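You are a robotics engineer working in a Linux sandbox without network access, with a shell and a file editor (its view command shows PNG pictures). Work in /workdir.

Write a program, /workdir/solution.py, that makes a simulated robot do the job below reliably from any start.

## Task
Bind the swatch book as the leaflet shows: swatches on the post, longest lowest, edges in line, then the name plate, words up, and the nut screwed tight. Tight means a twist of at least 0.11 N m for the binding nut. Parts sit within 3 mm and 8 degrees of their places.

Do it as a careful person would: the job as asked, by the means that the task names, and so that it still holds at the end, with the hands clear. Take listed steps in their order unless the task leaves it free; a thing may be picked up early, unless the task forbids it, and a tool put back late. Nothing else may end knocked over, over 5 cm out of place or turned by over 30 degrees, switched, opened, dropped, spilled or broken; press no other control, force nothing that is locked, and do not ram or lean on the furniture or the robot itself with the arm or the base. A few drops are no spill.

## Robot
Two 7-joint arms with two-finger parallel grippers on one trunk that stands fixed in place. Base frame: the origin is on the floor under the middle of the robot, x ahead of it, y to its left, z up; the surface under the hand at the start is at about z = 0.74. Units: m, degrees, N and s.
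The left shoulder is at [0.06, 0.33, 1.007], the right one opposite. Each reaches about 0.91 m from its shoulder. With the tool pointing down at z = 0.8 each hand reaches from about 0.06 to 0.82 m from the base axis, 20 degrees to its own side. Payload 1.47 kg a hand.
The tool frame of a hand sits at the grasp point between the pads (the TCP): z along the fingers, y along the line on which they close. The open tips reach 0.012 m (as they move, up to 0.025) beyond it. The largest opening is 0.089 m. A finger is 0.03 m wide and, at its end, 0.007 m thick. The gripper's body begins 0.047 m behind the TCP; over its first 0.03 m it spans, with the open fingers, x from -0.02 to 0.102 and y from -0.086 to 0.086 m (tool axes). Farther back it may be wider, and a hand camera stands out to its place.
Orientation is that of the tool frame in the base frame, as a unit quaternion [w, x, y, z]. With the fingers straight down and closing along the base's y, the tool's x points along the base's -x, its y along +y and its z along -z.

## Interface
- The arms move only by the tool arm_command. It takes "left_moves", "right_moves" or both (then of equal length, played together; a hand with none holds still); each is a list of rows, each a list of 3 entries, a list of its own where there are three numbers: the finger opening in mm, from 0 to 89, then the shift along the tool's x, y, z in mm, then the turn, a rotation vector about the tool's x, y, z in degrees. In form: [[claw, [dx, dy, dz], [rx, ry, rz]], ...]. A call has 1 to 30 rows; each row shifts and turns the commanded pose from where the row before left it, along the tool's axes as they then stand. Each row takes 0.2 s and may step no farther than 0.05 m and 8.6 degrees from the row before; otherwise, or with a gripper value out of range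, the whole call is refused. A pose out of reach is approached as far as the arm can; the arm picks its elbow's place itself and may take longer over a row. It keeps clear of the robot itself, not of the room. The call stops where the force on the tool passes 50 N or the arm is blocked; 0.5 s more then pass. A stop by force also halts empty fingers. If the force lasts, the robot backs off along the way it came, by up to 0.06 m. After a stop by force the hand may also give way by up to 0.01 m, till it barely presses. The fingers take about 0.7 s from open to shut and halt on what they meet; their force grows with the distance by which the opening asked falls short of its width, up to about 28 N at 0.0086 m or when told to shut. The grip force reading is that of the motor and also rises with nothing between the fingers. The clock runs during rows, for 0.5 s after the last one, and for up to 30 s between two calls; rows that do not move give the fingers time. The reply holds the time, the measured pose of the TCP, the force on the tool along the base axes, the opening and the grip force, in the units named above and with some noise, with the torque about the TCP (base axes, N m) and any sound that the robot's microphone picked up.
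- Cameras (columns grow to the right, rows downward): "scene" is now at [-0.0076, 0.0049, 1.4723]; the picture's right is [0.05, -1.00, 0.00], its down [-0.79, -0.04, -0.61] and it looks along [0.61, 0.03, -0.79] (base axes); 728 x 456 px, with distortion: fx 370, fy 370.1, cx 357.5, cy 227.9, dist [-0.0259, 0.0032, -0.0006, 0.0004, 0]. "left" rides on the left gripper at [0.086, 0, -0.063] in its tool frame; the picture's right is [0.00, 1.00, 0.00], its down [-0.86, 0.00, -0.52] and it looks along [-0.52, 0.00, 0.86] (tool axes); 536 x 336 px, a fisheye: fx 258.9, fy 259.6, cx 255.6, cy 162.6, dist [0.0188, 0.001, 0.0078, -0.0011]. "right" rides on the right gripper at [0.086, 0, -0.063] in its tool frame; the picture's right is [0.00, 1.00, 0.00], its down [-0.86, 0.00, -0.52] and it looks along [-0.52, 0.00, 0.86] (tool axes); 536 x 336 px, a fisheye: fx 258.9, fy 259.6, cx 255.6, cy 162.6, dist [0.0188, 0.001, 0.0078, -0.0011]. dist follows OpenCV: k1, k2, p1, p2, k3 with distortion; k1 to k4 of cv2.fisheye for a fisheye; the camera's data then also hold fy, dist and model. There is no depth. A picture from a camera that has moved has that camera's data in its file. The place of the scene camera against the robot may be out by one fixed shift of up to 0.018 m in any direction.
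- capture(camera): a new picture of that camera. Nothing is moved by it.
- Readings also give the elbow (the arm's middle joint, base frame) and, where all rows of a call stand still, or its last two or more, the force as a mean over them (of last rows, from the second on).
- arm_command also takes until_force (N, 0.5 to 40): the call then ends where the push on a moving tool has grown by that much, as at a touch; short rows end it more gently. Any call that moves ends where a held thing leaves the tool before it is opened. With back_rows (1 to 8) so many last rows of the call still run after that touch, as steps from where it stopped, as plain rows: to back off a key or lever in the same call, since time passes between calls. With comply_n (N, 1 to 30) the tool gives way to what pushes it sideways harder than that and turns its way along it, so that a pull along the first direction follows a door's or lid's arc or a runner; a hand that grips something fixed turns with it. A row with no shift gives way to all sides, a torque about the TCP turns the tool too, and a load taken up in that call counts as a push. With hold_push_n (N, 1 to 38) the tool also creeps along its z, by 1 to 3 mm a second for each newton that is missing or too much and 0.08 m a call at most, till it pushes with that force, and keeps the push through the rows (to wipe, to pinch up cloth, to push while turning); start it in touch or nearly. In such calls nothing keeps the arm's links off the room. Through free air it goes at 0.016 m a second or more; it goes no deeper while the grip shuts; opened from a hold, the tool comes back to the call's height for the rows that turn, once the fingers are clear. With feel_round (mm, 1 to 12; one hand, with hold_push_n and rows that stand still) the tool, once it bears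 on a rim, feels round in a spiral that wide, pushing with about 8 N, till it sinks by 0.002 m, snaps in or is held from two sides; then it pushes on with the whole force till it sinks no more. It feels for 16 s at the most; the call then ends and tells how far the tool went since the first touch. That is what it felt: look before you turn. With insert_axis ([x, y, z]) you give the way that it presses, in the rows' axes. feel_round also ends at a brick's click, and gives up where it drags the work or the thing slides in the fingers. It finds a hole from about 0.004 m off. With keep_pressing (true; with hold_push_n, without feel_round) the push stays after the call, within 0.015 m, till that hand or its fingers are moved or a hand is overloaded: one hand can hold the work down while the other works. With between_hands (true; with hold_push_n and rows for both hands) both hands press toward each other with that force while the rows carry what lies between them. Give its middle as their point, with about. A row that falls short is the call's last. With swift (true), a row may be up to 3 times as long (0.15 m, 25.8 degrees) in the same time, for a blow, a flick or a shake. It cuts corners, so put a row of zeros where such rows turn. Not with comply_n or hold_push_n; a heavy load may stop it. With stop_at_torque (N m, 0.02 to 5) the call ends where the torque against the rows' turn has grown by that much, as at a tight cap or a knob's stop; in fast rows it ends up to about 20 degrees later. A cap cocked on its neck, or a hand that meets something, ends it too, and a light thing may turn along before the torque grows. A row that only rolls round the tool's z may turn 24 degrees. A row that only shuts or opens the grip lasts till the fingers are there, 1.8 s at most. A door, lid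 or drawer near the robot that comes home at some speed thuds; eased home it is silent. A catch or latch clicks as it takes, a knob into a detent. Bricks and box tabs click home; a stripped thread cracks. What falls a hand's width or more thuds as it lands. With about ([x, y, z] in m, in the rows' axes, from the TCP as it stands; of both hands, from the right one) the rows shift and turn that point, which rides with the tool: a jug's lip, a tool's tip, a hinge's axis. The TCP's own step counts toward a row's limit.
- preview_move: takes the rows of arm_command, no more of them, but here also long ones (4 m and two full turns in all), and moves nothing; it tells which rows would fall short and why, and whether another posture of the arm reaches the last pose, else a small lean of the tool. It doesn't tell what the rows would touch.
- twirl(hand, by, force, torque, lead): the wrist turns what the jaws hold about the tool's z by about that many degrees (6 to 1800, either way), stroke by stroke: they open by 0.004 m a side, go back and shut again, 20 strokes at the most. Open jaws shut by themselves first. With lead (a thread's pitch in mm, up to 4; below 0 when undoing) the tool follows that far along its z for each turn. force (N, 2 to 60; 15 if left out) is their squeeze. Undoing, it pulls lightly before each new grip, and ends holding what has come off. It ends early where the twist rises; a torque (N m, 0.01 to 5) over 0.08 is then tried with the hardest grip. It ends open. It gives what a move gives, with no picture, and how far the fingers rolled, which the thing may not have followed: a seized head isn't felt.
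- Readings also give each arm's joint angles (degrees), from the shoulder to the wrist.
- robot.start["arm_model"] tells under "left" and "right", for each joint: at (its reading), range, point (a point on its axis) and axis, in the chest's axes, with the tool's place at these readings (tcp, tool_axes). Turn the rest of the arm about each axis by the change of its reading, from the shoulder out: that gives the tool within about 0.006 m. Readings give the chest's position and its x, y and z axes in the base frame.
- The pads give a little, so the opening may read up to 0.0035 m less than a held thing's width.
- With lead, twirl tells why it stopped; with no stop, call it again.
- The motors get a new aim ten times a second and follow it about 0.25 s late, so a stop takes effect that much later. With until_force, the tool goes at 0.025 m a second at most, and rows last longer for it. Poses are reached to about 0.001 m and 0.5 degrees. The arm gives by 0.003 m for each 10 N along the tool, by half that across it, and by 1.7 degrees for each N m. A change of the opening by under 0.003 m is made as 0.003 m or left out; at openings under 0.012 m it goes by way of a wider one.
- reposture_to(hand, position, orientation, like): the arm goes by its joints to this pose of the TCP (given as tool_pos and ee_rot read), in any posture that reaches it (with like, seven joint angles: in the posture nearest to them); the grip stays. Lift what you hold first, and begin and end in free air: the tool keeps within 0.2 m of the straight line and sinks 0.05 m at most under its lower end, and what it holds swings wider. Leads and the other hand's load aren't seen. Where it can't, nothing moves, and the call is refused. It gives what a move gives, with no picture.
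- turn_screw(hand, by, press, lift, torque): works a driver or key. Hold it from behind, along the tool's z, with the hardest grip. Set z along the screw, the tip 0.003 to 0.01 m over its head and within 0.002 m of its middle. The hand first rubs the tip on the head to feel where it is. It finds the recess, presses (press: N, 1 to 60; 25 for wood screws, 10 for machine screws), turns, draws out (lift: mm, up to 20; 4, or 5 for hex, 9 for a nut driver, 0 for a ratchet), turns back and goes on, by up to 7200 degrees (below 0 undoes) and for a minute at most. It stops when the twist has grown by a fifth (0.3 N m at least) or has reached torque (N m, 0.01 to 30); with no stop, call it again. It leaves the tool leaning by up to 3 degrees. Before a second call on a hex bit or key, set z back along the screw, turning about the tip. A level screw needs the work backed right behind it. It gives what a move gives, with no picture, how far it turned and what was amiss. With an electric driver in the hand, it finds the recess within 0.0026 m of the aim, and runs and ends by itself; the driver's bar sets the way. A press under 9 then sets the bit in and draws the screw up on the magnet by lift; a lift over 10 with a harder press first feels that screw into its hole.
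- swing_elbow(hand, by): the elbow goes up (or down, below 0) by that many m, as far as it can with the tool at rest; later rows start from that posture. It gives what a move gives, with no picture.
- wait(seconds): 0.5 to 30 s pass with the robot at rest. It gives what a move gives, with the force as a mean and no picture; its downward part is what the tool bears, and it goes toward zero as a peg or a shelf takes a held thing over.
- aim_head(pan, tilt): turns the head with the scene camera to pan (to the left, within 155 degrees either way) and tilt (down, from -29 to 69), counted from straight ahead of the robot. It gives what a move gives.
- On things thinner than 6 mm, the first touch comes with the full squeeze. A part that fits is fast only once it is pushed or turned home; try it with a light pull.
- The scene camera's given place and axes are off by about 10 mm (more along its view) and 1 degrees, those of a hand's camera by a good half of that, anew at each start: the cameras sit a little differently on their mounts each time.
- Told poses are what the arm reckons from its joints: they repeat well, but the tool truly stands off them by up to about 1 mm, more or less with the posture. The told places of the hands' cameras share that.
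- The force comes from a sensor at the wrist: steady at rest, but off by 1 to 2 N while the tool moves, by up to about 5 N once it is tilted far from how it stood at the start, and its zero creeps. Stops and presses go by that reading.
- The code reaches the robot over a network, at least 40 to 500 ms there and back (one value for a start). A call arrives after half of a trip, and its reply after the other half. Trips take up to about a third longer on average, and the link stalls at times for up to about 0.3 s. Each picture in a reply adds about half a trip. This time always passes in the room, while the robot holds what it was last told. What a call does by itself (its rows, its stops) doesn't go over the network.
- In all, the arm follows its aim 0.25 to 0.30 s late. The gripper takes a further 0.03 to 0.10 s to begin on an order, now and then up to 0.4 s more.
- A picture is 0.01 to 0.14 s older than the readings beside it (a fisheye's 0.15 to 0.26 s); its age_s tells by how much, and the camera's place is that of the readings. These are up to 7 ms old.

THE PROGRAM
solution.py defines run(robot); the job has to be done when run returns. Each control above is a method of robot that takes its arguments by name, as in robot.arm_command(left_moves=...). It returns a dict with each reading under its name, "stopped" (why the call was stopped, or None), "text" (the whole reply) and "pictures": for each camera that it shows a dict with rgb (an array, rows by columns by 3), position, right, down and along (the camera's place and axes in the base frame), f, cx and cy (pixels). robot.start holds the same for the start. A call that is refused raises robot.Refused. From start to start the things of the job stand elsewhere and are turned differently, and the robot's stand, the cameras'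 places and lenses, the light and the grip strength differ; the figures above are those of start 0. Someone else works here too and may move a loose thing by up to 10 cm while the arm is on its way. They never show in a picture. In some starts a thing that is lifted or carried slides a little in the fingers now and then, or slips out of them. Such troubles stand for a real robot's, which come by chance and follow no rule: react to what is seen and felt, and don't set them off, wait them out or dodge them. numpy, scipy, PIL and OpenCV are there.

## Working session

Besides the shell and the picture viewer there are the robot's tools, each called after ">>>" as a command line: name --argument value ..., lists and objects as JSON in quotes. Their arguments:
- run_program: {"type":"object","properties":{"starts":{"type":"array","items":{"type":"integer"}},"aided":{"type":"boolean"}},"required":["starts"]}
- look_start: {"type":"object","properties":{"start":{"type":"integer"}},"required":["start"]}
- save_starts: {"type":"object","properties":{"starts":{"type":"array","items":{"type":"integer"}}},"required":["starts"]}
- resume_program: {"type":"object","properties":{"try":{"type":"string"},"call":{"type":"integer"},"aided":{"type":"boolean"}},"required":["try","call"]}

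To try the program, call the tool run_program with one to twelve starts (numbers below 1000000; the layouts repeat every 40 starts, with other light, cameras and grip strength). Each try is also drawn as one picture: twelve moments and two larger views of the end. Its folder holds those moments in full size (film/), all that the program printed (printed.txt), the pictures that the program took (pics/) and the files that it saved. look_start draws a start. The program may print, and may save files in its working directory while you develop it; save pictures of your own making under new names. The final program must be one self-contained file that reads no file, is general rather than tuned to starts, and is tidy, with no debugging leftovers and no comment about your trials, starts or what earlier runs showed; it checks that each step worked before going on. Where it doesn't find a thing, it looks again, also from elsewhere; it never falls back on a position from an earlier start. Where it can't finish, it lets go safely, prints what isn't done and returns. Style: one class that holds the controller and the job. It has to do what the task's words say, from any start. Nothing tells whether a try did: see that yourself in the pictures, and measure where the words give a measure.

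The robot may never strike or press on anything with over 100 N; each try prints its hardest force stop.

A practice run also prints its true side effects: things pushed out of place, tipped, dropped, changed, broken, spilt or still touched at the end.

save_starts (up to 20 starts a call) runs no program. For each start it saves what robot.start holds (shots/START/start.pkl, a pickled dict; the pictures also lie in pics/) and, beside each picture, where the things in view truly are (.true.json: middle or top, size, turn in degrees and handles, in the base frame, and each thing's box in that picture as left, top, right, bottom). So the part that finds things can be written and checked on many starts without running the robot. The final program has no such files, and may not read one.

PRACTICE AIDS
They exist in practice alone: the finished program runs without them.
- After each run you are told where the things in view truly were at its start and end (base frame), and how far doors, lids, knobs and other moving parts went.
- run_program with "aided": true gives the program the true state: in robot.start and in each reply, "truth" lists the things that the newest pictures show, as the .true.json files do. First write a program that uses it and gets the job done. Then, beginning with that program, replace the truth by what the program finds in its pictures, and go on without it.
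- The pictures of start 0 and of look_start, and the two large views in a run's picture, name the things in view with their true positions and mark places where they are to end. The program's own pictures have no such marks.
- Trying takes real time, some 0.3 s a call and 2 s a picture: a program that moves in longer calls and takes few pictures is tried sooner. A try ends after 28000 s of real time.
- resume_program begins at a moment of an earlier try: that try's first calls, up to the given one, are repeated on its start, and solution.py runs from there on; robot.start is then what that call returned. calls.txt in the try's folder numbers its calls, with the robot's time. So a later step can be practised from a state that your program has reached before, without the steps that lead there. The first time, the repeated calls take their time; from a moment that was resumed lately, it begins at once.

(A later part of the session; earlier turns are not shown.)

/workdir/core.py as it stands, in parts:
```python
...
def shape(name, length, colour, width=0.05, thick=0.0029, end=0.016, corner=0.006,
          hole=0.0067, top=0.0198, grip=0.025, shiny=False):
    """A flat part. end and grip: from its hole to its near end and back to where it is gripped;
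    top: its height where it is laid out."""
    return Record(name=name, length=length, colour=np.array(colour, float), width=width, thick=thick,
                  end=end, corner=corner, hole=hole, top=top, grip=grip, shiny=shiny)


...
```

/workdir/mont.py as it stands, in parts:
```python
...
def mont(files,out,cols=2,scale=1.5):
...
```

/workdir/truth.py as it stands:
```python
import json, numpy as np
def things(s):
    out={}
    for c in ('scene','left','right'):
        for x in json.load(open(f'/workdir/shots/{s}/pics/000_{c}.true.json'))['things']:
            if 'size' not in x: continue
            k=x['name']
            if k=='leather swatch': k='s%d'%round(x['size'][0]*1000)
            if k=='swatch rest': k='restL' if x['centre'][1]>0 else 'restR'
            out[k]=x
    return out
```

```bash
cd /workdir && cat src/40_survey.py src/50_job.py; cat mk.sh dev.py r1.py res.py
```

```text
    # ---------------------------------------------------------------- survey

    def look_at(self, hand, point, heading, height):
        """A picture of a point, from so high over the table and with the camera at this heading."""
        camera, point = self.mount[hand][:3, 3], np.array([*point[:2], self.table[hand]])
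        ahead = camera[0] - (height - camera[2]) * np.tan(np.radians(20))
        pose = level(point, heading) @ frame((-ahead, 0, height)) @ FACE_DOWN
        self.travel(hand, self.within_reach(hand, pose, point), still=3)
        return self.look(hand)

    def calibrate(self, hand, views, places):
        """Adjust the camera's mount till all views agree on where the swatches lie."""
        parts = [part for part in SWATCHES if part.name in places]
        told, sightings = self.mount[hand], []
        for v, view in enumerate(views):
            for p, part in enumerate(parts):
                place = places[part.name]
                pose = self.find(view, part, middle(part, place), 0.04,
                                 heading_of(place) + np.arange(-8, 9, 4), slack=0.01)
                if pose is not None:
                    pose = min(self.turned_over(part, pose), key=lambda option: apart(option, place))
                    sightings.append((v, p, self.find_edges(view, part, pose, 2)))
        if len({v for v, _, _ in sightings}) < len(views) - 1:
            return False

        def unpack(values):
            mount = told @ frame(0.006 * values[:3], 0.6 * values[3:6])
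            moves, strays = np.split(values[6:].reshape(-1, 3), [len(parts)])
            poses = [places[part.name] @ level((0.02 * x, 0.02 * y, 0), 3 * turn)
                     for part, (x, y, turn) in zip(parts, moves)]
            return mount, poses, [frame(0.0003 * stray) @ view.tool @ mount for view, stray in zip(views, strays)]

        def errors(values):
            _, poses, cameras = unpack(values)
            return np.concatenate([self.edge_errors(views[v], poses[p], found, cameras[v])
                                   for v, p, found in sightings])

        values = np.zeros(6 + 3 * len(parts) + 3 * len(views))
        for scale in (10, 2, 0.7, 0.5):
            if scale < 1:
                sightings = [(v, p, self.find_edges(view, part, poses[p], 2))
                             for v, view in enumerate(views) for p, part in enumerate(parts)]
            weight = np.concatenate([found.weight * (found.edges < 4) for _, _, found in sightings])
            values = adjust(errors, values, weight, scale)
            self.mount[hand], poses, _ = unpack(values)
        self.note("calibrated", hand, len(parts), np.round(values[:6], 1), np.median(abs(errors(values))[weight > 0.3]), values[-3 * len(views):])
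        self.places.update({part.name: pose for part, pose in zip(parts, poses)})
        return np.median(abs(errors(values))[weight > 0.3]) < 0.4

    def survey(self, hand):
        """Calibrate the hand's camera on the swatches on its side of the table."""
        side = HANDS[hand]
        self.reposture(hand, level((0.42, 0.3 * side, self.table[hand] + 0.28), -90 * side) @ FACE_DOWN)
        for x, y in ((0.56, 0.2), (0.62, 0.1), (0.5, 0.3)):
            centre = np.array([x, side * y, self.table[hand] + SWATCHES[0].top])
            views = [self.look_at(hand, centre, -90 * side, 0.3)]
            self.learn_table_colour(views[0])
            places = {}
            for part in SWATCHES:
                pose = self.find(views[0], part, centre, 0.24, slack=0.01)
                if pose is not None and middle(part, pose)[1] * side > 0:
                    places[part.name] = raised(pose, centre[2] - pose[2, 3])
            if len(places) < 2:
                continue
            centre = np.mean([middle(part, places[part.name]) for part in SWATCHES if part.name in places], 0)
            for heading, height, ahead in ((-90, 0.16, -0.04), (0, 0.24, 0), (90, 0.16, 0.04), (90, 0.28, -0.15)):
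                views.append(self.look_at(hand, centre + (ahead, 0, 0), heading * side, height))
            if self.calibrate(hand, views, places):
                self.views += views + [self.look_at(hand, (0.58, 0), 90 * side, 0.28)]
                return
        raise RuntimeError(f"the {hand} camera could not be calibrated on the swatches")

    def footprint(self, part, margin=0.0):
        """Points all over a part's top face, in its own frame."""
        xs = np.linspace(part.end - part.length - margin, part.end + margin, 2 + int(part.length / 0.015))
        return np.array([(x, y, 0) for x in xs for y in np.linspace(-1, 1, 5) * (part.width / 2 + margin)])

    def free_room(self, without=None):
        """A function that tells how far points are from all that is not bare table."""
        centre, radius, cell = np.array([0.55, 0]), 0.42, 0.003
        bare = False
        for view in self.views:
            _, rgb, free = self.top_view(view, (*centre, self.table[view.hand]), radius, cell)
            bare |= free & (self.table_likeness(cv2.GaussianBlur(rgb, (0, 0), 0.7), view.hand) > 0.4)
        bare = ndimage.median_filter(bare.astype(np.uint8), 3)

        def cells(points):
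            return np.clip(np.round((points[..., :2] - centre + radius) / cell).astype(np.int32), 0, len(bare) - 1)

        for part in LAYERS + [NUT, BOARD]:
            if part.name in self.places:
                corners = cells(apply(self.places[part.name], self.footprint(part, 0.005 * (part is without))))
                cv2.fillConvexPoly(bare, cv2.convexHull(corners[:, ::-1].copy()), int(part is without))
        distance = ndimage.distance_transform_edt(bare) * cell
        return lambda points: distance[tuple(np.moveaxis(cells(points), -1, 0))]

    def spots(self):
        """A grid over the part of the table that the hands reach."""
        return np.array([(x, y, 0) for x in np.arange(0.3, 0.7, 0.005) for y in np.arange(-0.3, 0.3, 0.005)])

    def feel_table(self, hand):
        """Touch the bare table to learn its height, and with it that of the camera."""
        spots = self.spots()
        merit = np.minimum(self.free_room()(spots), 0.04) - 0.03 * np.linalg.norm(spots - (0.52, 0, 0), axis=1)
        self.set_claw(hand, 0.02)
        reach = tip_reach(0.02)
        self.travel(hand, level(spots[merit.argmax()] + (0, 0, self.table[hand] + reach + 0.025), 0) @ FACE_DOWN)
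        if self.lower(hand, 0.05, step=0.002):
            raise RuntimeError(f"the {hand} hand did not feel the table")
        higher = self.tool(hand)[2, 3] - reach - self.table[hand]
        self.note("table", hand, higher, self.state[hand + "_contact_force"], spots[merit.argmax()])
        self.table[hand] += higher
        self.mount[hand] = frame((0, 0, -higher)) @ self.mount[hand]
        self.rise(hand)
        self.set_claw(hand, WIDE_OPEN)

    def spot(self, view, part, slack=0.003, height=None):
        """Look for a part all over a view, and note its place if it shows."""
        height = part.top if height is None else height
        pose = self.find(view, part, np.array([0.58, 0, self.table[view.hand] + height]), 0.38, slack=slack)
        if pose is not None:
            self.places[part.name] = pose
        return pose is not None

    def list_parts(self):
        """Note the places of all parts that the survey's views show."""
        for part in LAYERS + [NUT, BOARD]:
            if part.name not in self.places:
                any(self.spot(view, part) for view in self.views[::-1])

    # ------------------------------------------------------------------- job

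    def grasp_pose(self, hand, part, pose):
        """The tool's pose with the fingers at the part's long sides and the camera at its near end."""
        depth = min(part.thick + 0.0015, pose[2, 3] - self.table[hand] - (0.003 if part is NUT else 0.0007))
        tool = pose @ frame((-part.grip, 0, tip_reach(part.width) - depth)) @ FACE_DOWN
        return self.within_reach(hand, tool, apply(pose, (-part.grip, 0, -part.thick / 2)))

    def pick(self, hand, part):
        """Take the part from where it was last seen; False if it is not there or was not got."""
        self.set_claw(hand, part.width + 0.014)
        for _ in range(4):
            pose = self.places[part.name]
            tool = self.grasp_pose(hand, part, pose)
            self.travel(hand, raised(tool, self.table[hand] + CARRY_HEIGHT + 0.025 - tool[2, 3]), still=3)
            view = self.look(hand)
            found = self.find(view, part, middle(part, pose), 0.02, heading_of(pose) + np.arange(-8, 9, 4))
            if found is None:
                self.note("not found", part.name)
                return False
            if part is NUT:
                found = level(found[:3, 3], heading_of(pose))
            self.places[part.name] = found
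            self.note("seen", part.name, 1000 * (found - pose)[:3, 3], heading_of(found) - heading_of(pose), self.support(view, part, found))
            if apart(found, pose) < 0.01:
                break
        tool = self.grasp_pose(hand, part, found)
        self.settle(hand, raised(tool, found[2, 3] + 0.006 - (tool[2, 3] - tip_reach(part.width))))
        if not self.lower(hand, self.tool(hand)[2, 3] - tool[2, 3]):
            self.note("touch at pick")
        self.set_claw(hand, part.width - 0.006)
        pose = FACE_DOWN @ np.linalg.inv(self.tool(hand)) @ found
        self.held[hand] = Record(part=part, pose=FACE_DOWN @ frame(pose[:3, 3], split(pose)[1]))
        self.note("gripped", part.name, self.opening(hand), self.state[hand + "_gripper_force"], 1000 * self.held[hand].pose[:3, 3], turn_of(FACE_DOWN @ self.held[hand].pose))
        return self.rise(hand) and self.is_holding(hand)

    def see_held(self, view):
        """Measure how the part sits in the fingers, and take it out of the view's mask."""
        held = self.held[view.hand]
        for side in (1, -1):
            self.hide(view, apply(view.tool @ held.pose, [(x - held.part.grip, side * y, 0)
                                                          for x in (0.012, -0.13) for y in (0.015, 0.04)]))
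        pose = self.fit(view, held.part, view.tool @ held.pose, place=0.002, height=0.0005, tilt=0.3, turn=0)
        held.pose = np.linalg.inv(view.tool) @ pose
        self.note("held", 1000 * held.pose[:3, 3], turn_of(FACE_DOWN @ held.pose), np.array([self.support(view, held.part, pose, [e]) for e in range(5)]))
        points = self.outline(held.part)[0]
        self.hide(view, apply(pose, np.vstack([points, points - (0, 0, held.part.thick)])))

    def thread(self, hand):
        """Put the held part's hole over the post and lower it till the fingers near the stack."""
        held, book = self.held[hand], self.places[BOARD.name]
        part, heading = held.part, heading_of(book)
        top = np.array([*book[:2, 3], self.table[hand] + POST.top])
        camera = self.mount[hand][:3, 3]
        above = 0.004 - camera[0], camera[1], CARRY_HEIGHT + tip_reach(part.width) - POST.top
        self.travel(hand, level(top, heading) @ frame(above) @ FACE_DOWN, still=3)
        view = self.look(hand)
        self.see_held(view)
        top = self.find_post(view, top)
        if top is None:
            return False
        hover = level(top + (0, 0, part.thick + 0.002), heading) @ np.linalg.inv(held.pose)
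        self.settle(hand, hover, held.pose[:3, 3])
        self.note("hover", 1000 * (apply(self.tool(hand), held.pose[:3, 3]) - top))
        through = self.lower(hand, 0.006, step=0.001)
        self.note("through", through, 1000 * (apply(self.tool(hand), held.pose[:3, 3]) - top), self.state[hand + "_contact_force"])
        if not through:
            self.look(hand)
            return False
        floor = self.table[hand] + BOARD.thick + self.layer_height(self.stacked) + tip_reach(part.width) + 0.0007
        for _ in range(5):
            left = self.tool(hand)[2, 3] - floor
            if left < 0.001 or self.lower(hand, left, step=0.003):
                break
            self.wiggle(hand)
        self.note("down", 1000 * (apply(self.tool(hand), held.pose[:3, 3]) - top), self.state[hand + "_contact_force"])
        self.look(hand)
        return True

    def wiggle(self, hand):
        """Press lightly and circle, to free a part that has caught on the post."""
        angles = np.radians(np.arange(0, 361, 45))
        path = [(0, 0, 0)] + [(0.0007 * np.cos(a), 0.0007 * np.sin(a), 0.0005) for a in angles] + [(0, 0, 0.0005)]
        self.send(hand, [(step, np.zeros(3)) for step in np.diff(path, axis=0)])

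    def release(self, hand):
        self.set_claw(hand, self.held[hand].part.width + 0.012)
        self.held[hand] = None
        self.rise(hand)

    def inspect(self, hand):
        """Look at the book from above and measure where the board and the top layer lie."""
        book = self.places[BOARD.name]
        view = self.look_at(hand, middle(BOARD, book), heading_of(book), 0.19)
        found = self.find(view, BOARD, middle(BOARD, book), 0.02, heading_of(book) + np.arange(-8, 9, 4))
        if found is None:
            self.note("book not found")
            found = self.fit(view, BOARD, book)
        self.places[BOARD.name] = found
        self.note("book", 1000 * (found - book)[:3, 3], heading_of(found), self.support(view, BOARD, found), self.book_likeness(view, found))
        if self.stacked:
            part = LAYERS[self.stacked - 1]
            pose, _ = self.find_layer(view, found, self.stacked - 1)
            self.places[part.name] = pose
            self.note("layer", part.name, 1000 * (np.linalg.inv(found) @ pose)[:3, 3], heading_of(pose) - heading_of(found), self.support(view, part, pose))

    def stack_layers(self):
        for part in LAYERS[self.stacked:]:
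            hand = self.nearest_hand(self.places[part.name])
            if not self.pick(hand, part) or not self.thread(hand):
                return
            self.release(hand)
            self.stacked += 1
            self.inspect(hand)
#!/bin/bash
# usage: mk.sh [extra files]  -> solution.py
cd /workdir; cat src/*.py > core.py; cat core.py "$@" > solution.py


import pickle, time
np.set_printoptions(precision=2, suppress=True, linewidth=200)
class Dev(SwatchBookBinder):
    def __init__(s, robot):
        s.log = open('dev.txt', 'w'); s.shots = []; s.truth = robot.start.get('truth')
        s.t0 = time.time()
        super().__init__(robot)
    def note(s, *a):
        print('%.0f' % s.state['time'], *[np.round(x, 4) if isinstance(x, float) else x for x in a], file=s.log, flush=True)
    def look(s, hand):
        r = s.robot.capture(camera=hand); s.truth = r.get('truth')
        v = s.make_view(hand, r['pictures'][hand])
        import traceback
        tag = '/'.join(f.name for f in traceback.extract_stack()[-4:-1])
        s.shots.append(dict(hand=hand, tag=tag, pic=r['pictures'][hand], state={k: x for k, x in s.state.items() if k not in ('pictures', 'truth', 'text', 'arm_model')}, truth=s.truth,
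                            mount=s.mount[hand].copy(), table=s.table[hand], stacked=s.stacked, places=dict(s.places), held=s.held[hand], colour=dict(s.table_colour)))
        s.note('look', len(s.shots) - 1, hand, tag, 'j', np.round(s.state[hand + '_joint angles']).astype(int))
        return v
    def reposture(s, hand, goal):
        s.note('REPOSTURE', hand, goal[:3, 3], s.state[hand + '_joint angles']); super().reposture(hand, goal)
    def send(s, hand, rows, **k):
        r = super().send(hand, rows, **k)
        if not r: s.note('stop', hand, s.state['stopped'][:70], 'F', s.state[hand + '_contact_force'], 'p', s.state[hand + '_tool_pos'])
        return r
    def dump(s):
        st = {k: x for k, x in s.robot.start.items()}
        pickle.dump(dict(shots=s.shots, start=st, me={k: x for k, x in s.__dict__.items() if k not in ('robot', 'log', 'shots', 'state')}), open('dev.pkl', 'wb'))
        s.note('end real', time.time() - s.t0, 'cpu', time.process_time())
    def tr(s, hand, t=''):
        T = s.robot.capture(camera=hand).get('truth') or []
        s.note(t, 'tcp', np.round(1000 * s.tool(hand)[:3, 3], 1), 'hd %.0f' % heading_of(s.tool(hand) @ FACE_DOWN), 'F', s.state[hand + '_contact_force'], 'T', s.state[hand + '_torque'], 'w', s.opening(hand),
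               [(x['name'][-5:], [round(1000 * c) for c in x['centre']], x['yaw'], x['tilt']) for x in T if x['name'] in ('binding nut', 'back board', 'name plate')])
    def txt(s):
        s.note('TEXT', [l for l in s.state['text'].split('\n') if not l.startswith(('left_', 'right_', 'time', 'chest', 'head'))], s.state['stopped'], [k for k in s.state if not k.startswith(('left_', 'right_'))])
def run(robot):
    b = Dev(robot)
    try:
        for hand in HANDS:
            b.survey(hand)
        b.list_parts()
        for hand in HANDS:
            b.feel_table(hand)
        b.inspect('right')
        b.stack_layers()
    finally:
        b.dump()
"usage: res.py RUN SHOT body.py -> solution.py that restores the state at that shot; prints the call number"
import sys,pickle,subprocess,numpy as np
run,i,body=sys.argv[1],int(sys.argv[2]),sys.argv[3]
D=pickle.load(open(f'/workdir/runs/{run}/dev.pkl','rb'));s=D['shots'][i];me=D['me']
L=lambda d:'{'+','.join(f'{k!r}:np.array({np.asarray(v).tolist()})' for k,v in d.items())+'}'
h=s['held'];hand=s['hand']
code=f'''
def restored(robot):
    class D2(Dev):
        def measure_arm(s,h): return Record(**{{k:np.array(v) for k,v in {({h:{k:np.asarray(v).tolist() for k,v in a.__dict__.items()} for h,a in me['arms'].items()})!r}[h].items()}})
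        def told_mount(s,h): return {L(me['mount'])}[h]
    if 'left_tool_pos' not in robot.start: robot.start.update(robot.wait(seconds=0.5))
    b=D2(robot);b.table={ {k:float(v) for k,v in me['table'].items()} };b.table_colour={L(me['table_colour'])};b.places={L(s['places'])};b.stacked={s['stacked']}
'''
if h: code+=f"    part=[p for p in LAYERS+[NUT,BOARD] if p.name=={h.part.name!r}][0];b.held[{hand!r}]=Record(part=part,pose=np.array({h.pose.tolist()}));b.claw[{hand!r}]=part.width-0.006\n"
code+='    return b\n'
open('/workdir/v/restored.py','w').write(code)
subprocess.run(['/workdir/mk.sh','dev.py','v/restored.py',body])
calls=[l.split() for l in open(f'/workdir/runs/{run}/calls.txt') if 'capture' in l]
print('call',int(calls[len(calls)-len(D['shots'])+i][0])-1,'hand',hand,s['tag'],'stacked',s['stacked'])
```

View /workdir/start0/pics/000_scene.png

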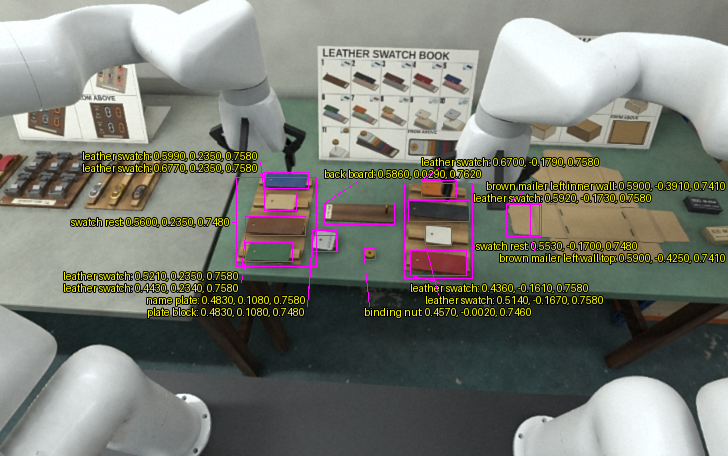

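```bash
cd /workdir && cat off.py mont.py r3.py feas.py; ls runs runs/015*; cat runs/011_start0/dev.txt | head -120; cat shots/0/pics/*scene*.true.json | head -c 3500
```

```text
import pickle,numpy as np,importlib,sys
from types import SimpleNamespace as NS
from core import *
from truth import things
np.set_printoptions(precision=2,suppress=True,linewidth=200)
KEY={p.name:('s%d'%round(p.length*1000) if 'swatch' in p.name else p.name) for p in LAYERS+[NUT,BOARD]}
def fake(d): return SwatchBookBinder(NS(start=d))
def true_pose(p,T):
    t=T[KEY[p.name]];return level([*t['centre'][:2],0.74+p.top],t['yaw']+180)@frame((p.length/2-p.end,0,0))
import cv2,glob
from mont import mont
def load(run):
    D=pickle.load(open(f'/workdir/runs/{run}/dev.pkl','rb'));return D
def restore(D,i,final=True):
    s=D['shots'][i];b=fake(D['start']);b.note=print;b.state=s['state'];b.mount=dict(D['me']['mount']);b.table=dict(D['me']['table']);b.table_colour=D['me']['table_colour']
    if not final: b.mount[s['hand']]=s['mount']
    b.stacked=s['stacked'];b.places=dict(s['places']);b.held[s['hand']]=s['held']
    if s['held']: s['held'].part=[p for p in LAYERS+[NUT,BOARD] if p.name==s['held'].part.name][0]
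    return b,b.make_view(s['hand'],s['pic'])
def truths(T):
    out={}
    for x in T or []:
        if 'size' in x: out['s%d'%round(x['size'][0]*1000) if x['name']=='leather swatch' else x['name']]=x
    return out
def draw(b,v,items=(),k=1,mask=False,crop=None):
    im=v.rgb[...,::-1].astype(np.uint8).copy()
    if mask: im[v.free<1]=im[v.free<1]//2+np.uint8([100,0,0])
    x0,y0,x1,y1=crop or (0,0,im.shape[1],im.shape[0]);x0=max(0,x0);y0=max(0,y0)
    im=cv2.resize(im[y0:y1,x0:x1],None,fx=k,fy=k,interpolation=cv2.INTER_CUBIC)
    for part,pose in items:
        if pose is None: continue
        for p in b.project(v,apply(pose,b.outline(part)[0])): cv2.circle(im,(int(round((p[0]-x0+.5)*k-.5)),int(round((p[1]-y0+.5)*k-.5))),0 if k<3 else 1,(0,255,255) if part is not POST else (255,0,255),-1)
    return im
import sys,cv2,numpy as np
def mont(files,out,cols=2,scale=1.5):
    ims=[cv2.imread(f) if isinstance(f,str) else f for f in files]
    ims=[cv2.resize(i,None,fx=scale,fy=scale,interpolation=cv2.INTER_CUBIC) for i in ims]
    h=max(i.shape[0] for i in ims);w=max(i.shape[1] for i in ims)
    rows=(len(ims)+cols-1)//cols
    M=np.zeros((rows*h,cols*w,3),np.uint8)
    for k,i in enumerate(ims):
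        M[k//cols*h:k//cols*h+i.shape[0],k%cols*w:k%cols*w+i.shape[1]]=i
    cv2.imwrite(out,M)
if __name__=='__main__':
    mont(sys.argv[4:],sys.argv[1],int(sys.argv[2]),float(sys.argv[3]))
def run(robot):
    b = restored(robot); hand='right'
    try:
        b.state=robot.arm_command(right_moves=[[18.5,[0,0,0],[0,0,0]]]*3,hold_push_n=4,feel_round=3); b.txt()
        for k in range(4):
            b.state=robot.twirl(hand=hand,by=720,lead=1,force=10); b.txt(); b.tr(hand,'twirl'); b.note(b.state[hand+'_joint angles'])
    finally:
        b.dump()
import numpy as np,cv2
from truth import things
from scipy.ndimage import distance_transform_edt as edt
res=.002
xs=np.arange(.25,.95,res);ys=np.arange(-.5,.5,res);X,Y=np.meshgrid(xs,ys,indexing='ij')
def rect(t,L=None,W=None):
    a=np.radians(t['yaw']);dx=X-t['centre'][0];dy=Y-t['centre'][1]
    return (abs(dx*np.cos(a)+dy*np.sin(a))<t['size'][0]/2)&(abs(-dx*np.sin(a)+dy*np.cos(a))<t['size'][1]/2)
for s in range(40):
    T=things(s);occ=np.zeros(X.shape,bool)
    for k,t in T.items():
        if k not in('back board','binding nut') and 'buckle' not in k: occ|=rect(t)
    nut=rect(T['binding nut'])
    xm=min(X[occ|nut]);edge=max(e for e in(.29,.34,.39,.44) if e<=xm)
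    out=[]
    for O in (occ|nut,occ):
        D=edt(~O)*res
        px,py=np.meshgrid(np.arange(.4,.76,.005),np.arange(-.25,.25,.005),indexing='ij');best=(9,)
        for hd in range(-150,151,10):
            a=np.radians(hd);u=np.array([np.cos(a),np.sin(a)]);v=np.array([-u[1],u[0]])
            cl=np.full(px.shape,1.)
            pts=[(x,y) for x in np.linspace(-.159,.02,19) for y in (-.029,0,.029)]+[(x,y) for x in np.linspace(-.08,-.01,6) for y in(-.043,.043)]
            for x,y in pts:
                qx=px+x*u[0]+y*v[0];qy=py+x*u[1]+y*v[1]
                cl=np.minimum(cl,D[np.clip(((qx-.25)/res).astype(int),0,len(xs)-1),((qy+.5)/res).astype(int)]);cl=np.minimum(cl,qx-edge+.01)
            d=np.zeros(px.shape)
            for b in(.025,.07):
                for sy in(.33,-.33): d=np.maximum(d,np.hypot(px-b*u[0]-.06,py-b*u[1]-sy))
            d[cl<.008]=9;i=np.unravel_index(d.argmin(),d.shape)
            if d[i]<best[0]:best=(round(d[i],3),hd,round(px[i],3),round(py[i],3))
        out.append(tuple(float(b) for b in best))
    print(s,edge,out)
runs:
003_start3
004_start0
005_start0
006_start0
006_start15
006_start24
006_start9
007_start0
007_start3
007_start30
008_start0
009_start0
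010_start0
011_start0
012_start0
013_start0
014_start0
015_start0

runs/015_start0:
calls.txt
dev.pkl
dev.txt
film
film.png
pics
printed.txt
solution.py
0 REPOSTURE left [0.42 0.3  1.02] [104.1, -30.4, -74.9, 116.0, -30.6, 75.0, -139.9]
6 look 0 left run/survey/look_at j [ 12  10   8  93  -1  77 -70]
11 look 1 left run/survey/look_at j [  6   4   4 123   0  52 -79]
16 look 2 left run/survey/look_at j [ 11  11  -1 101   0  68  10]
21 look 3 left run/survey/look_at j [ 18  19  -9 104   4  57  98]
24 look 4 left run/survey/look_at j [ 18 -25  -8 132  -4  72 102]
24 calibrated left 4 [-0.1 -0.9  0.8 -0.3  0.2 -1.1] 0.1631 [-1.13 -0.88 -0.16  1.16  0.79 -0.31 -0.1   0.04  0.86  0.39  0.46 -0.05 -0.32 -0.42 -0.41]
32 look 5 left run/survey/look_at j [ 28  25   3  75  -2  80 120]
32 REPOSTURE right [ 0.42 -0.3   1.02] [56.1, -27.3, -67.7, 130.3, -28.2, 63.8, -115.9]
42 look 6 right run/survey/look_at j [ 12  10   8  93  -1  77 -70]
48 look 7 right run/survey/look_at j [ 11   6   8 121  -1  52 -70]
53 look 8 right run/survey/look_at j [16 14  2 98 -1 69 18]
57 look 9 right run/survey/look_at j [ 25  20  -8 102   3  58 105]
61 look 10 right run/survey/look_at j [ 26 -22  -5 130  -2  72 113]
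61 calibrated right 4 [-0.4  0.9  1.4  1.4  0.9 -0. ] 0.1423 [-0.41  0.57 -0.55  0.27  0.15  0.11 -0.62 -0.88  0.53  1.25  0.26  0.18 -0.49 -0.09 -0.3 ]
66 look 11 right run/survey/look_at j [ 29  24   0  77   0  79 118]
84 stop left stopped in row 16 (left hand): the force on the tool changed by as muc F [-0.1, 0.2, 1.0] p [0.5159, 0.0003, 0.7649]
84 table left -0.0002 [-0.1, 0.2, 1.0] [0.52 0.   0.  ]
103 stop right stopped in row 15 (right hand): the force on the tool changed by as mu F [0.0, -0.7, 0.2] p [0.5147, 0.0008, 0.7655]
103 table right 0.0004 [0.0, -0.7, 0.2] [0.52 0.   0.  ]
110 look 12 right run/inspect/look_at j [ 43  34 -14  77   8  70 118]
110 book [-0.07  0.18 -0.04] -89.1273 0.98689854 [0.99]
119 look 13 right run/stack_layers/pick j [  8  29  13 103  -9  49 -60]
119 seen black swatch [ 0.46 -0.12  0.76] -0.0694 0.98977166
134 gripped black swatch 0.0497 15.0 [24.63 -0.61 17.25] [-0.09  0.24  0.05]
143 look 14 right run/stack_layers/thread j [ 47  43 -17  82  14  58 116]
143 held [24.6   0.5  17.21] [-0.1   0.23 -0.63] [1.   1.   0.   1.   0.94]
143 post [-0.45 -0.6 ] 26.659447 0.7268 [84.81 63.81 26.11]
147 hover [-0.33  0.15  4.96]
150 through True [ 0.07  0.15 -1.04] [-0.3, -0.5, 0.1]
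153 down [  0.37  -0.35 -33.14] [0.0, -0.4, -0.2]
153 look 15 right run/stack_layers/thread j [ 44  43 -17  91  15  48 110]
159 look 16 right stack_layers/inspect/look_at j [ 46  35 -19  76  11  71 116]
159 book [-0.1  -1.45  2.45] -89.2844 0.9558081 [0.99 0.91]
159 layer black swatch [-0.8   0.06  3.2 ] 0.8821 0.6650059
169 look 17 left run/stack_layers/pick j [ 14  11  -6 129   2  40  97]
169 seen brown swatch [0.18 0.35 0.04] -0.04 0.96363825
176 gripped brown swatch 0.0499 14.8 [25.   -0.55 17.13] [0.   0.16 0.12]
184 look 18 left run/stack_layers/thread j [  8  36  25  94 -18  53 -49]
184 held [23.54  0.58 17.25] [-0.    0.15 -0.34] [1. 1. 0. 1. 1.]
184 post [-0.3   0.75] 53.50387 0.8398 [144.88 110.88  49.  ]
188 hover [ 0.2  -0.09  5.12]
191 through True [ 0.3  -0.09 -0.48] [0.1, 0.4, 0.6]
194 down [  0.2   -0.19 -29.88] [-0.2, 0.7, 0.3]
194 look 19 left run/stack_layers/thread j [ 16  47  23  85 -21  52 -44]
200 look 20 left stack_layers/inspect/look_at j [ 10  31  27  84 -14  68 -51]
200 book [ 1.07  1.03 -2.18] -89.4193 0.9519165 [0.99 0.79 0.52]
200 layer brown swatch [-0.02 -0.01  6.4 ] 0.6428 0.8519468
211 look 21 right run/stack_layers/pick j [ 63   6 -36 137   6  38 -63]
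211 seen red swatch [ 0.19 -0.04  0.27] 0.1292 1.0
218 gripped red swatch 0.0497 16.4 [24.84  0.   17.51] [0.23 0.41 0.03]
227 look 22 right run/stack_layers/thread j [ 68  54 -51  79  43  68 102]
227 held [24.85  0.53 17.35] [ 0.21  0.4  -0.66] [0.97 1.   0.   1.   1.  ]
227 post [-1.05 -0.3 ] 64.92809 0.8094 [167.   133.93  63.06]
240 hover [ 0.08 -0.48  5.22]
242 through True [ 0.08 -0.38 -0.68] [-0.1, -0.5, 0.1]
245 down [ -0.22  -0.43 -26.11] [0.0, -0.3, -0.3]
245 look 23 right run/stack_layers/thread j [ 68  55 -51  88  47  60  94]
251 look 24 right stack_layers/inspect/look_at j [ 69  47 -57  74  39  79 103]
251 book [-0.55 -1.65  0.44] -89.1673 0.9849533 [0.99 0.87 0.58 0.27]
251 layer red swatch [-0.54  0.01  9.6 ] -0.1319 1.0
263 look 25 left run/stack_layers/pick j [ 6 38  1 87 -1 55 98]
263 seen blue swatch [ 0.31 -0.69 -0.69] 0.2979 1.0
280 gripped blue swatch 0.0497 13.5 [25.35 -0.67 17.29] [ 0.16 -0.   -0.02]
289 look 26 left run/stack_layers/thread j [ -1  40  38  94 -28  56 -43]
289 held [25.    0.6  16.92] [ 0.13 -0.02 -0.88] [1. 1. 0. 1. 1.]
289 post [-0.45  0.6 ] 41.094894 0.813 [131.    99.    43.12]
302 hover [-0.2   0.32  5.44]
304 through True [ 0.1  -0.18 -1.36] [-0.1, 0.6, 0.0]
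307 down [  0.12  -0.05 -22.69] [0.3, 0.4, 0.1]
307 look 27 left run/stack_layers/thread j [  8  50  34  84 -30  56 -38]
313 look 28 left stack_layers/inspect/look_at j [  0  35  41  84 -23  70 -46]
313 book [ 0.2   0.19 -0.85] -89.3852 0.93017197 [0.99 0.83 0.51 0.24 0.7 ]
313 layer blue swatch [-0.19  0.52 12.8 ] 1.1074 0.98255813
321 look 29 left run/stack_layers/pick j [ -6   0  18 144   0  36 102]
321 seen green swatch [-0.06 -1.05 -0.36] -0.0329 0.94168663
328 gripped green swatch 0.0497 13.8 [25.32 -0.31 16.86] [-0.   -0.   -0.03]
337 look 30 left run/stack_layers/thread j [ -4  42  41  93 -32  58 -42]
337 held [25.09  0.6  16.69] [-0.03  0.01 -0.89] [1. 1. 1. 1. 1.]
337 post [-0.75  0.45] 53.890656 0.8202 [140.75 106.48  47.5 ]
341 hover [-0.05  0.17  5.51]
344 through True [-0.25  0.17 -0.59] [-0.2, 0.9, 0.1]
346 down [ -0.35  -0.33 -19.89] [-0.1, 0.6, 0.1]
346 look 31 left run/stack_layers/thread j [  6  51  37  84 -34  57 -36]
352 look 32 left stack_layers/inspect/look_at j [ -3  36  45  84 -26  71 -44]
352 book [0.11 0.06 0.11] -89.3185 0.8870057 [0.99 0.82 0.52 0.26 0.7  0.77]
352 layer green swatch [ 0.05  0.37 16.  ] 1.8904 0.93850935
363 look 33 right run/stack_layers/pick j [ 155  -58 -119   82  -51   71  -45]
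363 seen orange swatch [ 0.26 -0.04  0.47] 0.1038 0.9993626
373 gripped orange swatch 0.0497 14.3 [25.28 -0.41 17.52] [ 0.09 -0.24  0.12]
382 look 34 right run/stack_layers/thread j [ 175  -61 -117   79  -55   73  151]
382 held [25.13  0.51 17.31] [ 0.05 -0.2  -0.22] [0.94 1.   1.   1.   1.  ]
382 post [-0.75  0.3 ] 34.316277 0.7047 [81.38 63.38 27.  ]
388 hover [-0.24  0.3   5.39]
391 through True [-0.44  0.3  -0.81] [-0.4, -0.6, 0.0]
393 stop right stopped in row 5 (right hand): the force on the tool changed by as muc F [0.0, -0.7, 0.3] p [0.5862, -0.0157, 0.7925]
393 down [-0.44  0.7  -9.21] [0.0, -0.7, 0.3]
393 look 35 right run/stack_layers/thread j [ 168  -61 -117   87  -57   68  150]
399 look 36 right stack_layers/inspect/look_at j [ 173  -53 -112   74  -49   83  147]
399 book [-0.43  0.61  0.29] -89.2007 0.91909176 [0.99 0.89 0.54 0.26 0.65 0.7  0.13]
399 layer orange swatch [ 0.65 -0.34 19.2 ] 0.8323 1.0
410 look 37 left run/stack_layers/pick j [-14  27  26 109 -16  48 111]
410 seen tan swatch [-0.03 -1.15 -0.2 ] 0.0473 0.96006376
420 gripped tan swatch 0.0499 16.8 [25.17  0.03 17.16] [-0.24 -0.08  0.04]
430 look 38 left run/stack_layers/thread j [-13  50  56  92 -45  63 -34]
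430 held [25.11  0.57 17.21] [-0.28 -0.08 -0.53] [1. 1. 1. 1. 1.]
430 post [-0.3 -0.9] 34.36043 0.8064 [124.13  94.44  41.69]
436 hover [0.25 0.28 4.92]
439 through True [ 0.55  0.18 -0.78] [-0.1, 0.5, 0.1]
441 stop left stopped in row 5 (left hand): the force on the tool changed by as much F [-0.2, 0.7, 0.1] p [0.5874, -0.017, 0.7911]
441 down [ 0.75 -0.02 -9.88] [-0.2, 0.7, 0.1]
441 look 39 left run/stack_layers/thread j [ -2  57  52  83 -48  64 -31]
447 look 40 left stack_layers/inspect/look_at j [-12  44  61  83 -39  76 -37]
447 book [ 1.92 -0.6  -0.82] -88.8243 0.87965107 [0.99 0.91 0.59 0.37 0.75 0.77 0.22 0.92]
447 layer tan swatch [ 0.28 -0.94 22.4 ] -0.5234 1.0
458 look 41 right run/stack_layers/pick j [127 -75 -88 119 -75  84 -21]
458 seen white swatch [0.3  0.32 0.75] -0.0309 1.0
465 gripped white swatch 0.0499 16.6 [25.15 -0.03 16.99] [ 0.24  0.09 -0.03]
474 look 42 right run/stack_layers/thread j [ 173  -66 -110   78  -62   77  153]
474 held [25.01  0.5  16.82] [ 0.21  0.19 -0.19] [1.   1.   1.   0.77 1.  ]
{"time_s": 0.0, "things": [{"name": "back board", "centre": [0.586, 0.029, 0.762], "size": [0.179, 0.058, 0.044], "yaw": 91.0, "tilt": 0, "foot_top_z": [0.74, 0.784], "box": [324, 203, 394, 224]}, {"name": "leather swatch", "centre": [0.592, -0.173, 0.758], "size": [0.154, 0.05, 0.003], "yaw": -94.0, "tilt": 0, "foot_top_z": [0.757, 0.76], "box": [408, 200, 469, 221]}, {"name": "leather swatch", "centre": [0.521, 0.235, 0.758], "size": [0.141, 0.05, 0.003], "yaw": -90.0, "tilt": 0, "foot_top_z": [0.757, 0.76], "box": [245, 216, 305, 235]}, {"name": "leather swatch", "centre": [0.436, -0.161, 0.758], "size": [0.128, 0.05, 0.003], "yaw": -94.0, "tilt": 0, "foot_top_z": [0.757, 0.76], "box": [410, 250, 466, 275]}, {"name": "leather swatch", "centre": [0.677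, 0.235, 0.758], "size": [0.115, 0.05, 0.003], "yaw": -90.0, "tilt": 0, "foot_top_z": [0.757, 0.76], "box": [264, 172, 308, 188]}, {"name": "leather swatch", "centre": [0.443, 0.234, 0.758], "size": [0.102, 0.05, 0.003], "yaw": -90.0, "tilt": 0, "foot_top_z": [0.757, 0.76], "box": [245, 242, 292, 261]}, {"name": "leather swatch", "centre": [0.67, -0.179, 0.758], "size": [0.089, 0.05, 0.003], "yaw": -94.0, "tilt": 0, "foot_top_z": [0.757, 0.76], "box": [421, 180, 456, 197]}, {"name": "leather swatch", "centre": [0.599, 0.235, 0.758], "size": [0.076, 0.05, 0.003], "yaw": -90.0, "tilt": 0, "foot_top_z": [0.757, 0.76], "box": [264, 193, 296, 210]}, {"name": "leather swatch", "centre": [0.514, -0.167, 0.758], "size": [0.063, 0.05, 0.003], "yaw": -94.0, "tilt": 0, "foot_top_z": [0.757, 0.76], "box": [425, 225, 451, 245]}, {"name": "name plate", "centre": [0.483, 0.108, 0.758], "size": [0.049, 0.05, 0.004], "yaw": -96.0, "tilt": 0, "foot_top_z": [0.756, 0.76], "box": [312, 230, 336, 251]}, {"name": "binding nut", "centre": [0.457, -0.002, 0.746], "size": [0.025, 0.025, 0.013], "yaw": 173.0, "tilt": 0, "foot_top_z": [0.74, 0.753], "box": [364, 248, 375, 259]}, {"name": "swatch rest", "centre": [0.56, 0.235, 0.748], "size": [0.155, 0.28, 0.017], "yaw": -90.0, "tilt": 0, "foot_top_z": [0.74, 0.757], "box": [236, 177, 316, 266]}, {"name": "plate block", "centre": [0.483, 0.108, 0.748], "size": [0.06, 0.026, 0.016], "yaw": -96.0, "tilt": 0, "foot_top_z": [0.74, 0.756], "box": [311, 235, 337, 251]}, {"name": "swatch rest", "centre": [0.553, -0.17, 0.748], "size": [0.155, 0.28, 0.017], "yaw": -94.0, "tilt": 0, "foot_top_z": [0.74, 0.757], "box": [404, 183, 472, 278]}, {"name": "brown mailer left inner wall", "centre": [0.59, -0.391, 0.741], "handles": [[0.59, -0.368, 0.741]], "moves":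 "turns", "axis": [1.0, 0.0, 0.0], "pivot": [0.59, -0.422, 0.741], "now": 0.0, "shut_open": [90.0, 0.0], "box": [506, 204, 539, 236]}, {"name": "brown mailer left wall top", "centre": [0.59, -0.425, 0.741], "moves": "turns", "axis": [1.0, 0.0, 0.0], "pivot": [0.59, -0.429, 0.741], "now": 0.0, "shut_open": [90.0, 0.0], "box": [530, 204, 541, 236]}]}
```

```bash
cd /workdir && cat truth.py && cat > lay.py <<'E'
import numpy as np,cv2
from truth import things
from mont import mont
ims=[]
k=400
def px(x,y): return int((0.45-y)*k),int((0.92-x)*k)
for s in range(40):
    T=things(s);im=np.full((int(.66*k),int(.9*k),3),255,np.uint8)
    for n,t in T.items():
        if 'size' not in t: continue
        a=np.radians(t['yaw']);u=np.array([np.cos(a),np.sin(a)]);v=np.array([-u[1],u[0]]);c=np.array(t['centre'][:2])
        P=[px(*(c+i*u*t['size'][0]/2+j*v*t['size'][1]/2)) for i,j in((1,1),(1,-1),(-1,-1),(-1,1))]
        col=(0,0,255) if n=='back board' else (255,0,0) if n=='binding nut' else (0,150,0) if 'plate' in n else (100,100,100)
        cv2.polylines(im,[np.array(P)],True,col,1)
        if n=='back board': cv2.circle(im,px(*(c-u*.0695)),3,col,-1)
    for sy in(.33,-.33): cv2.circle(im,px(.06,sy),int(.7*k),(200,200,0),1)
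    cv2.putText(im,str(s),(3,18),0,.6,(0,0,0),2);cv2.rectangle(im,(0,0),(im.shape[1]-1,im.shape[0]-1),(0,0,0))
    ims.append(im)
mont(ims[:20],'v/lay0.png',5,1);mont(ims[20:],'v/lay1.png',5,1)
E
python3 lay.py
```

```text
import json, numpy as np
def things(s):
    out={}
    for c in ('scene','left','right'):
        for x in json.load(open(f'/workdir/shots/{s}/pics/000_{c}.true.json'))['things']:
            if 'size' not in x: continue
            k=x['name']
            if k=='leather swatch': k='s%d'%round(x['size'][0]*1000)
            if k=='swatch rest': k='restL' if x['centre'][1]>0 else 'restR'
            out[k]=x
    return out
```

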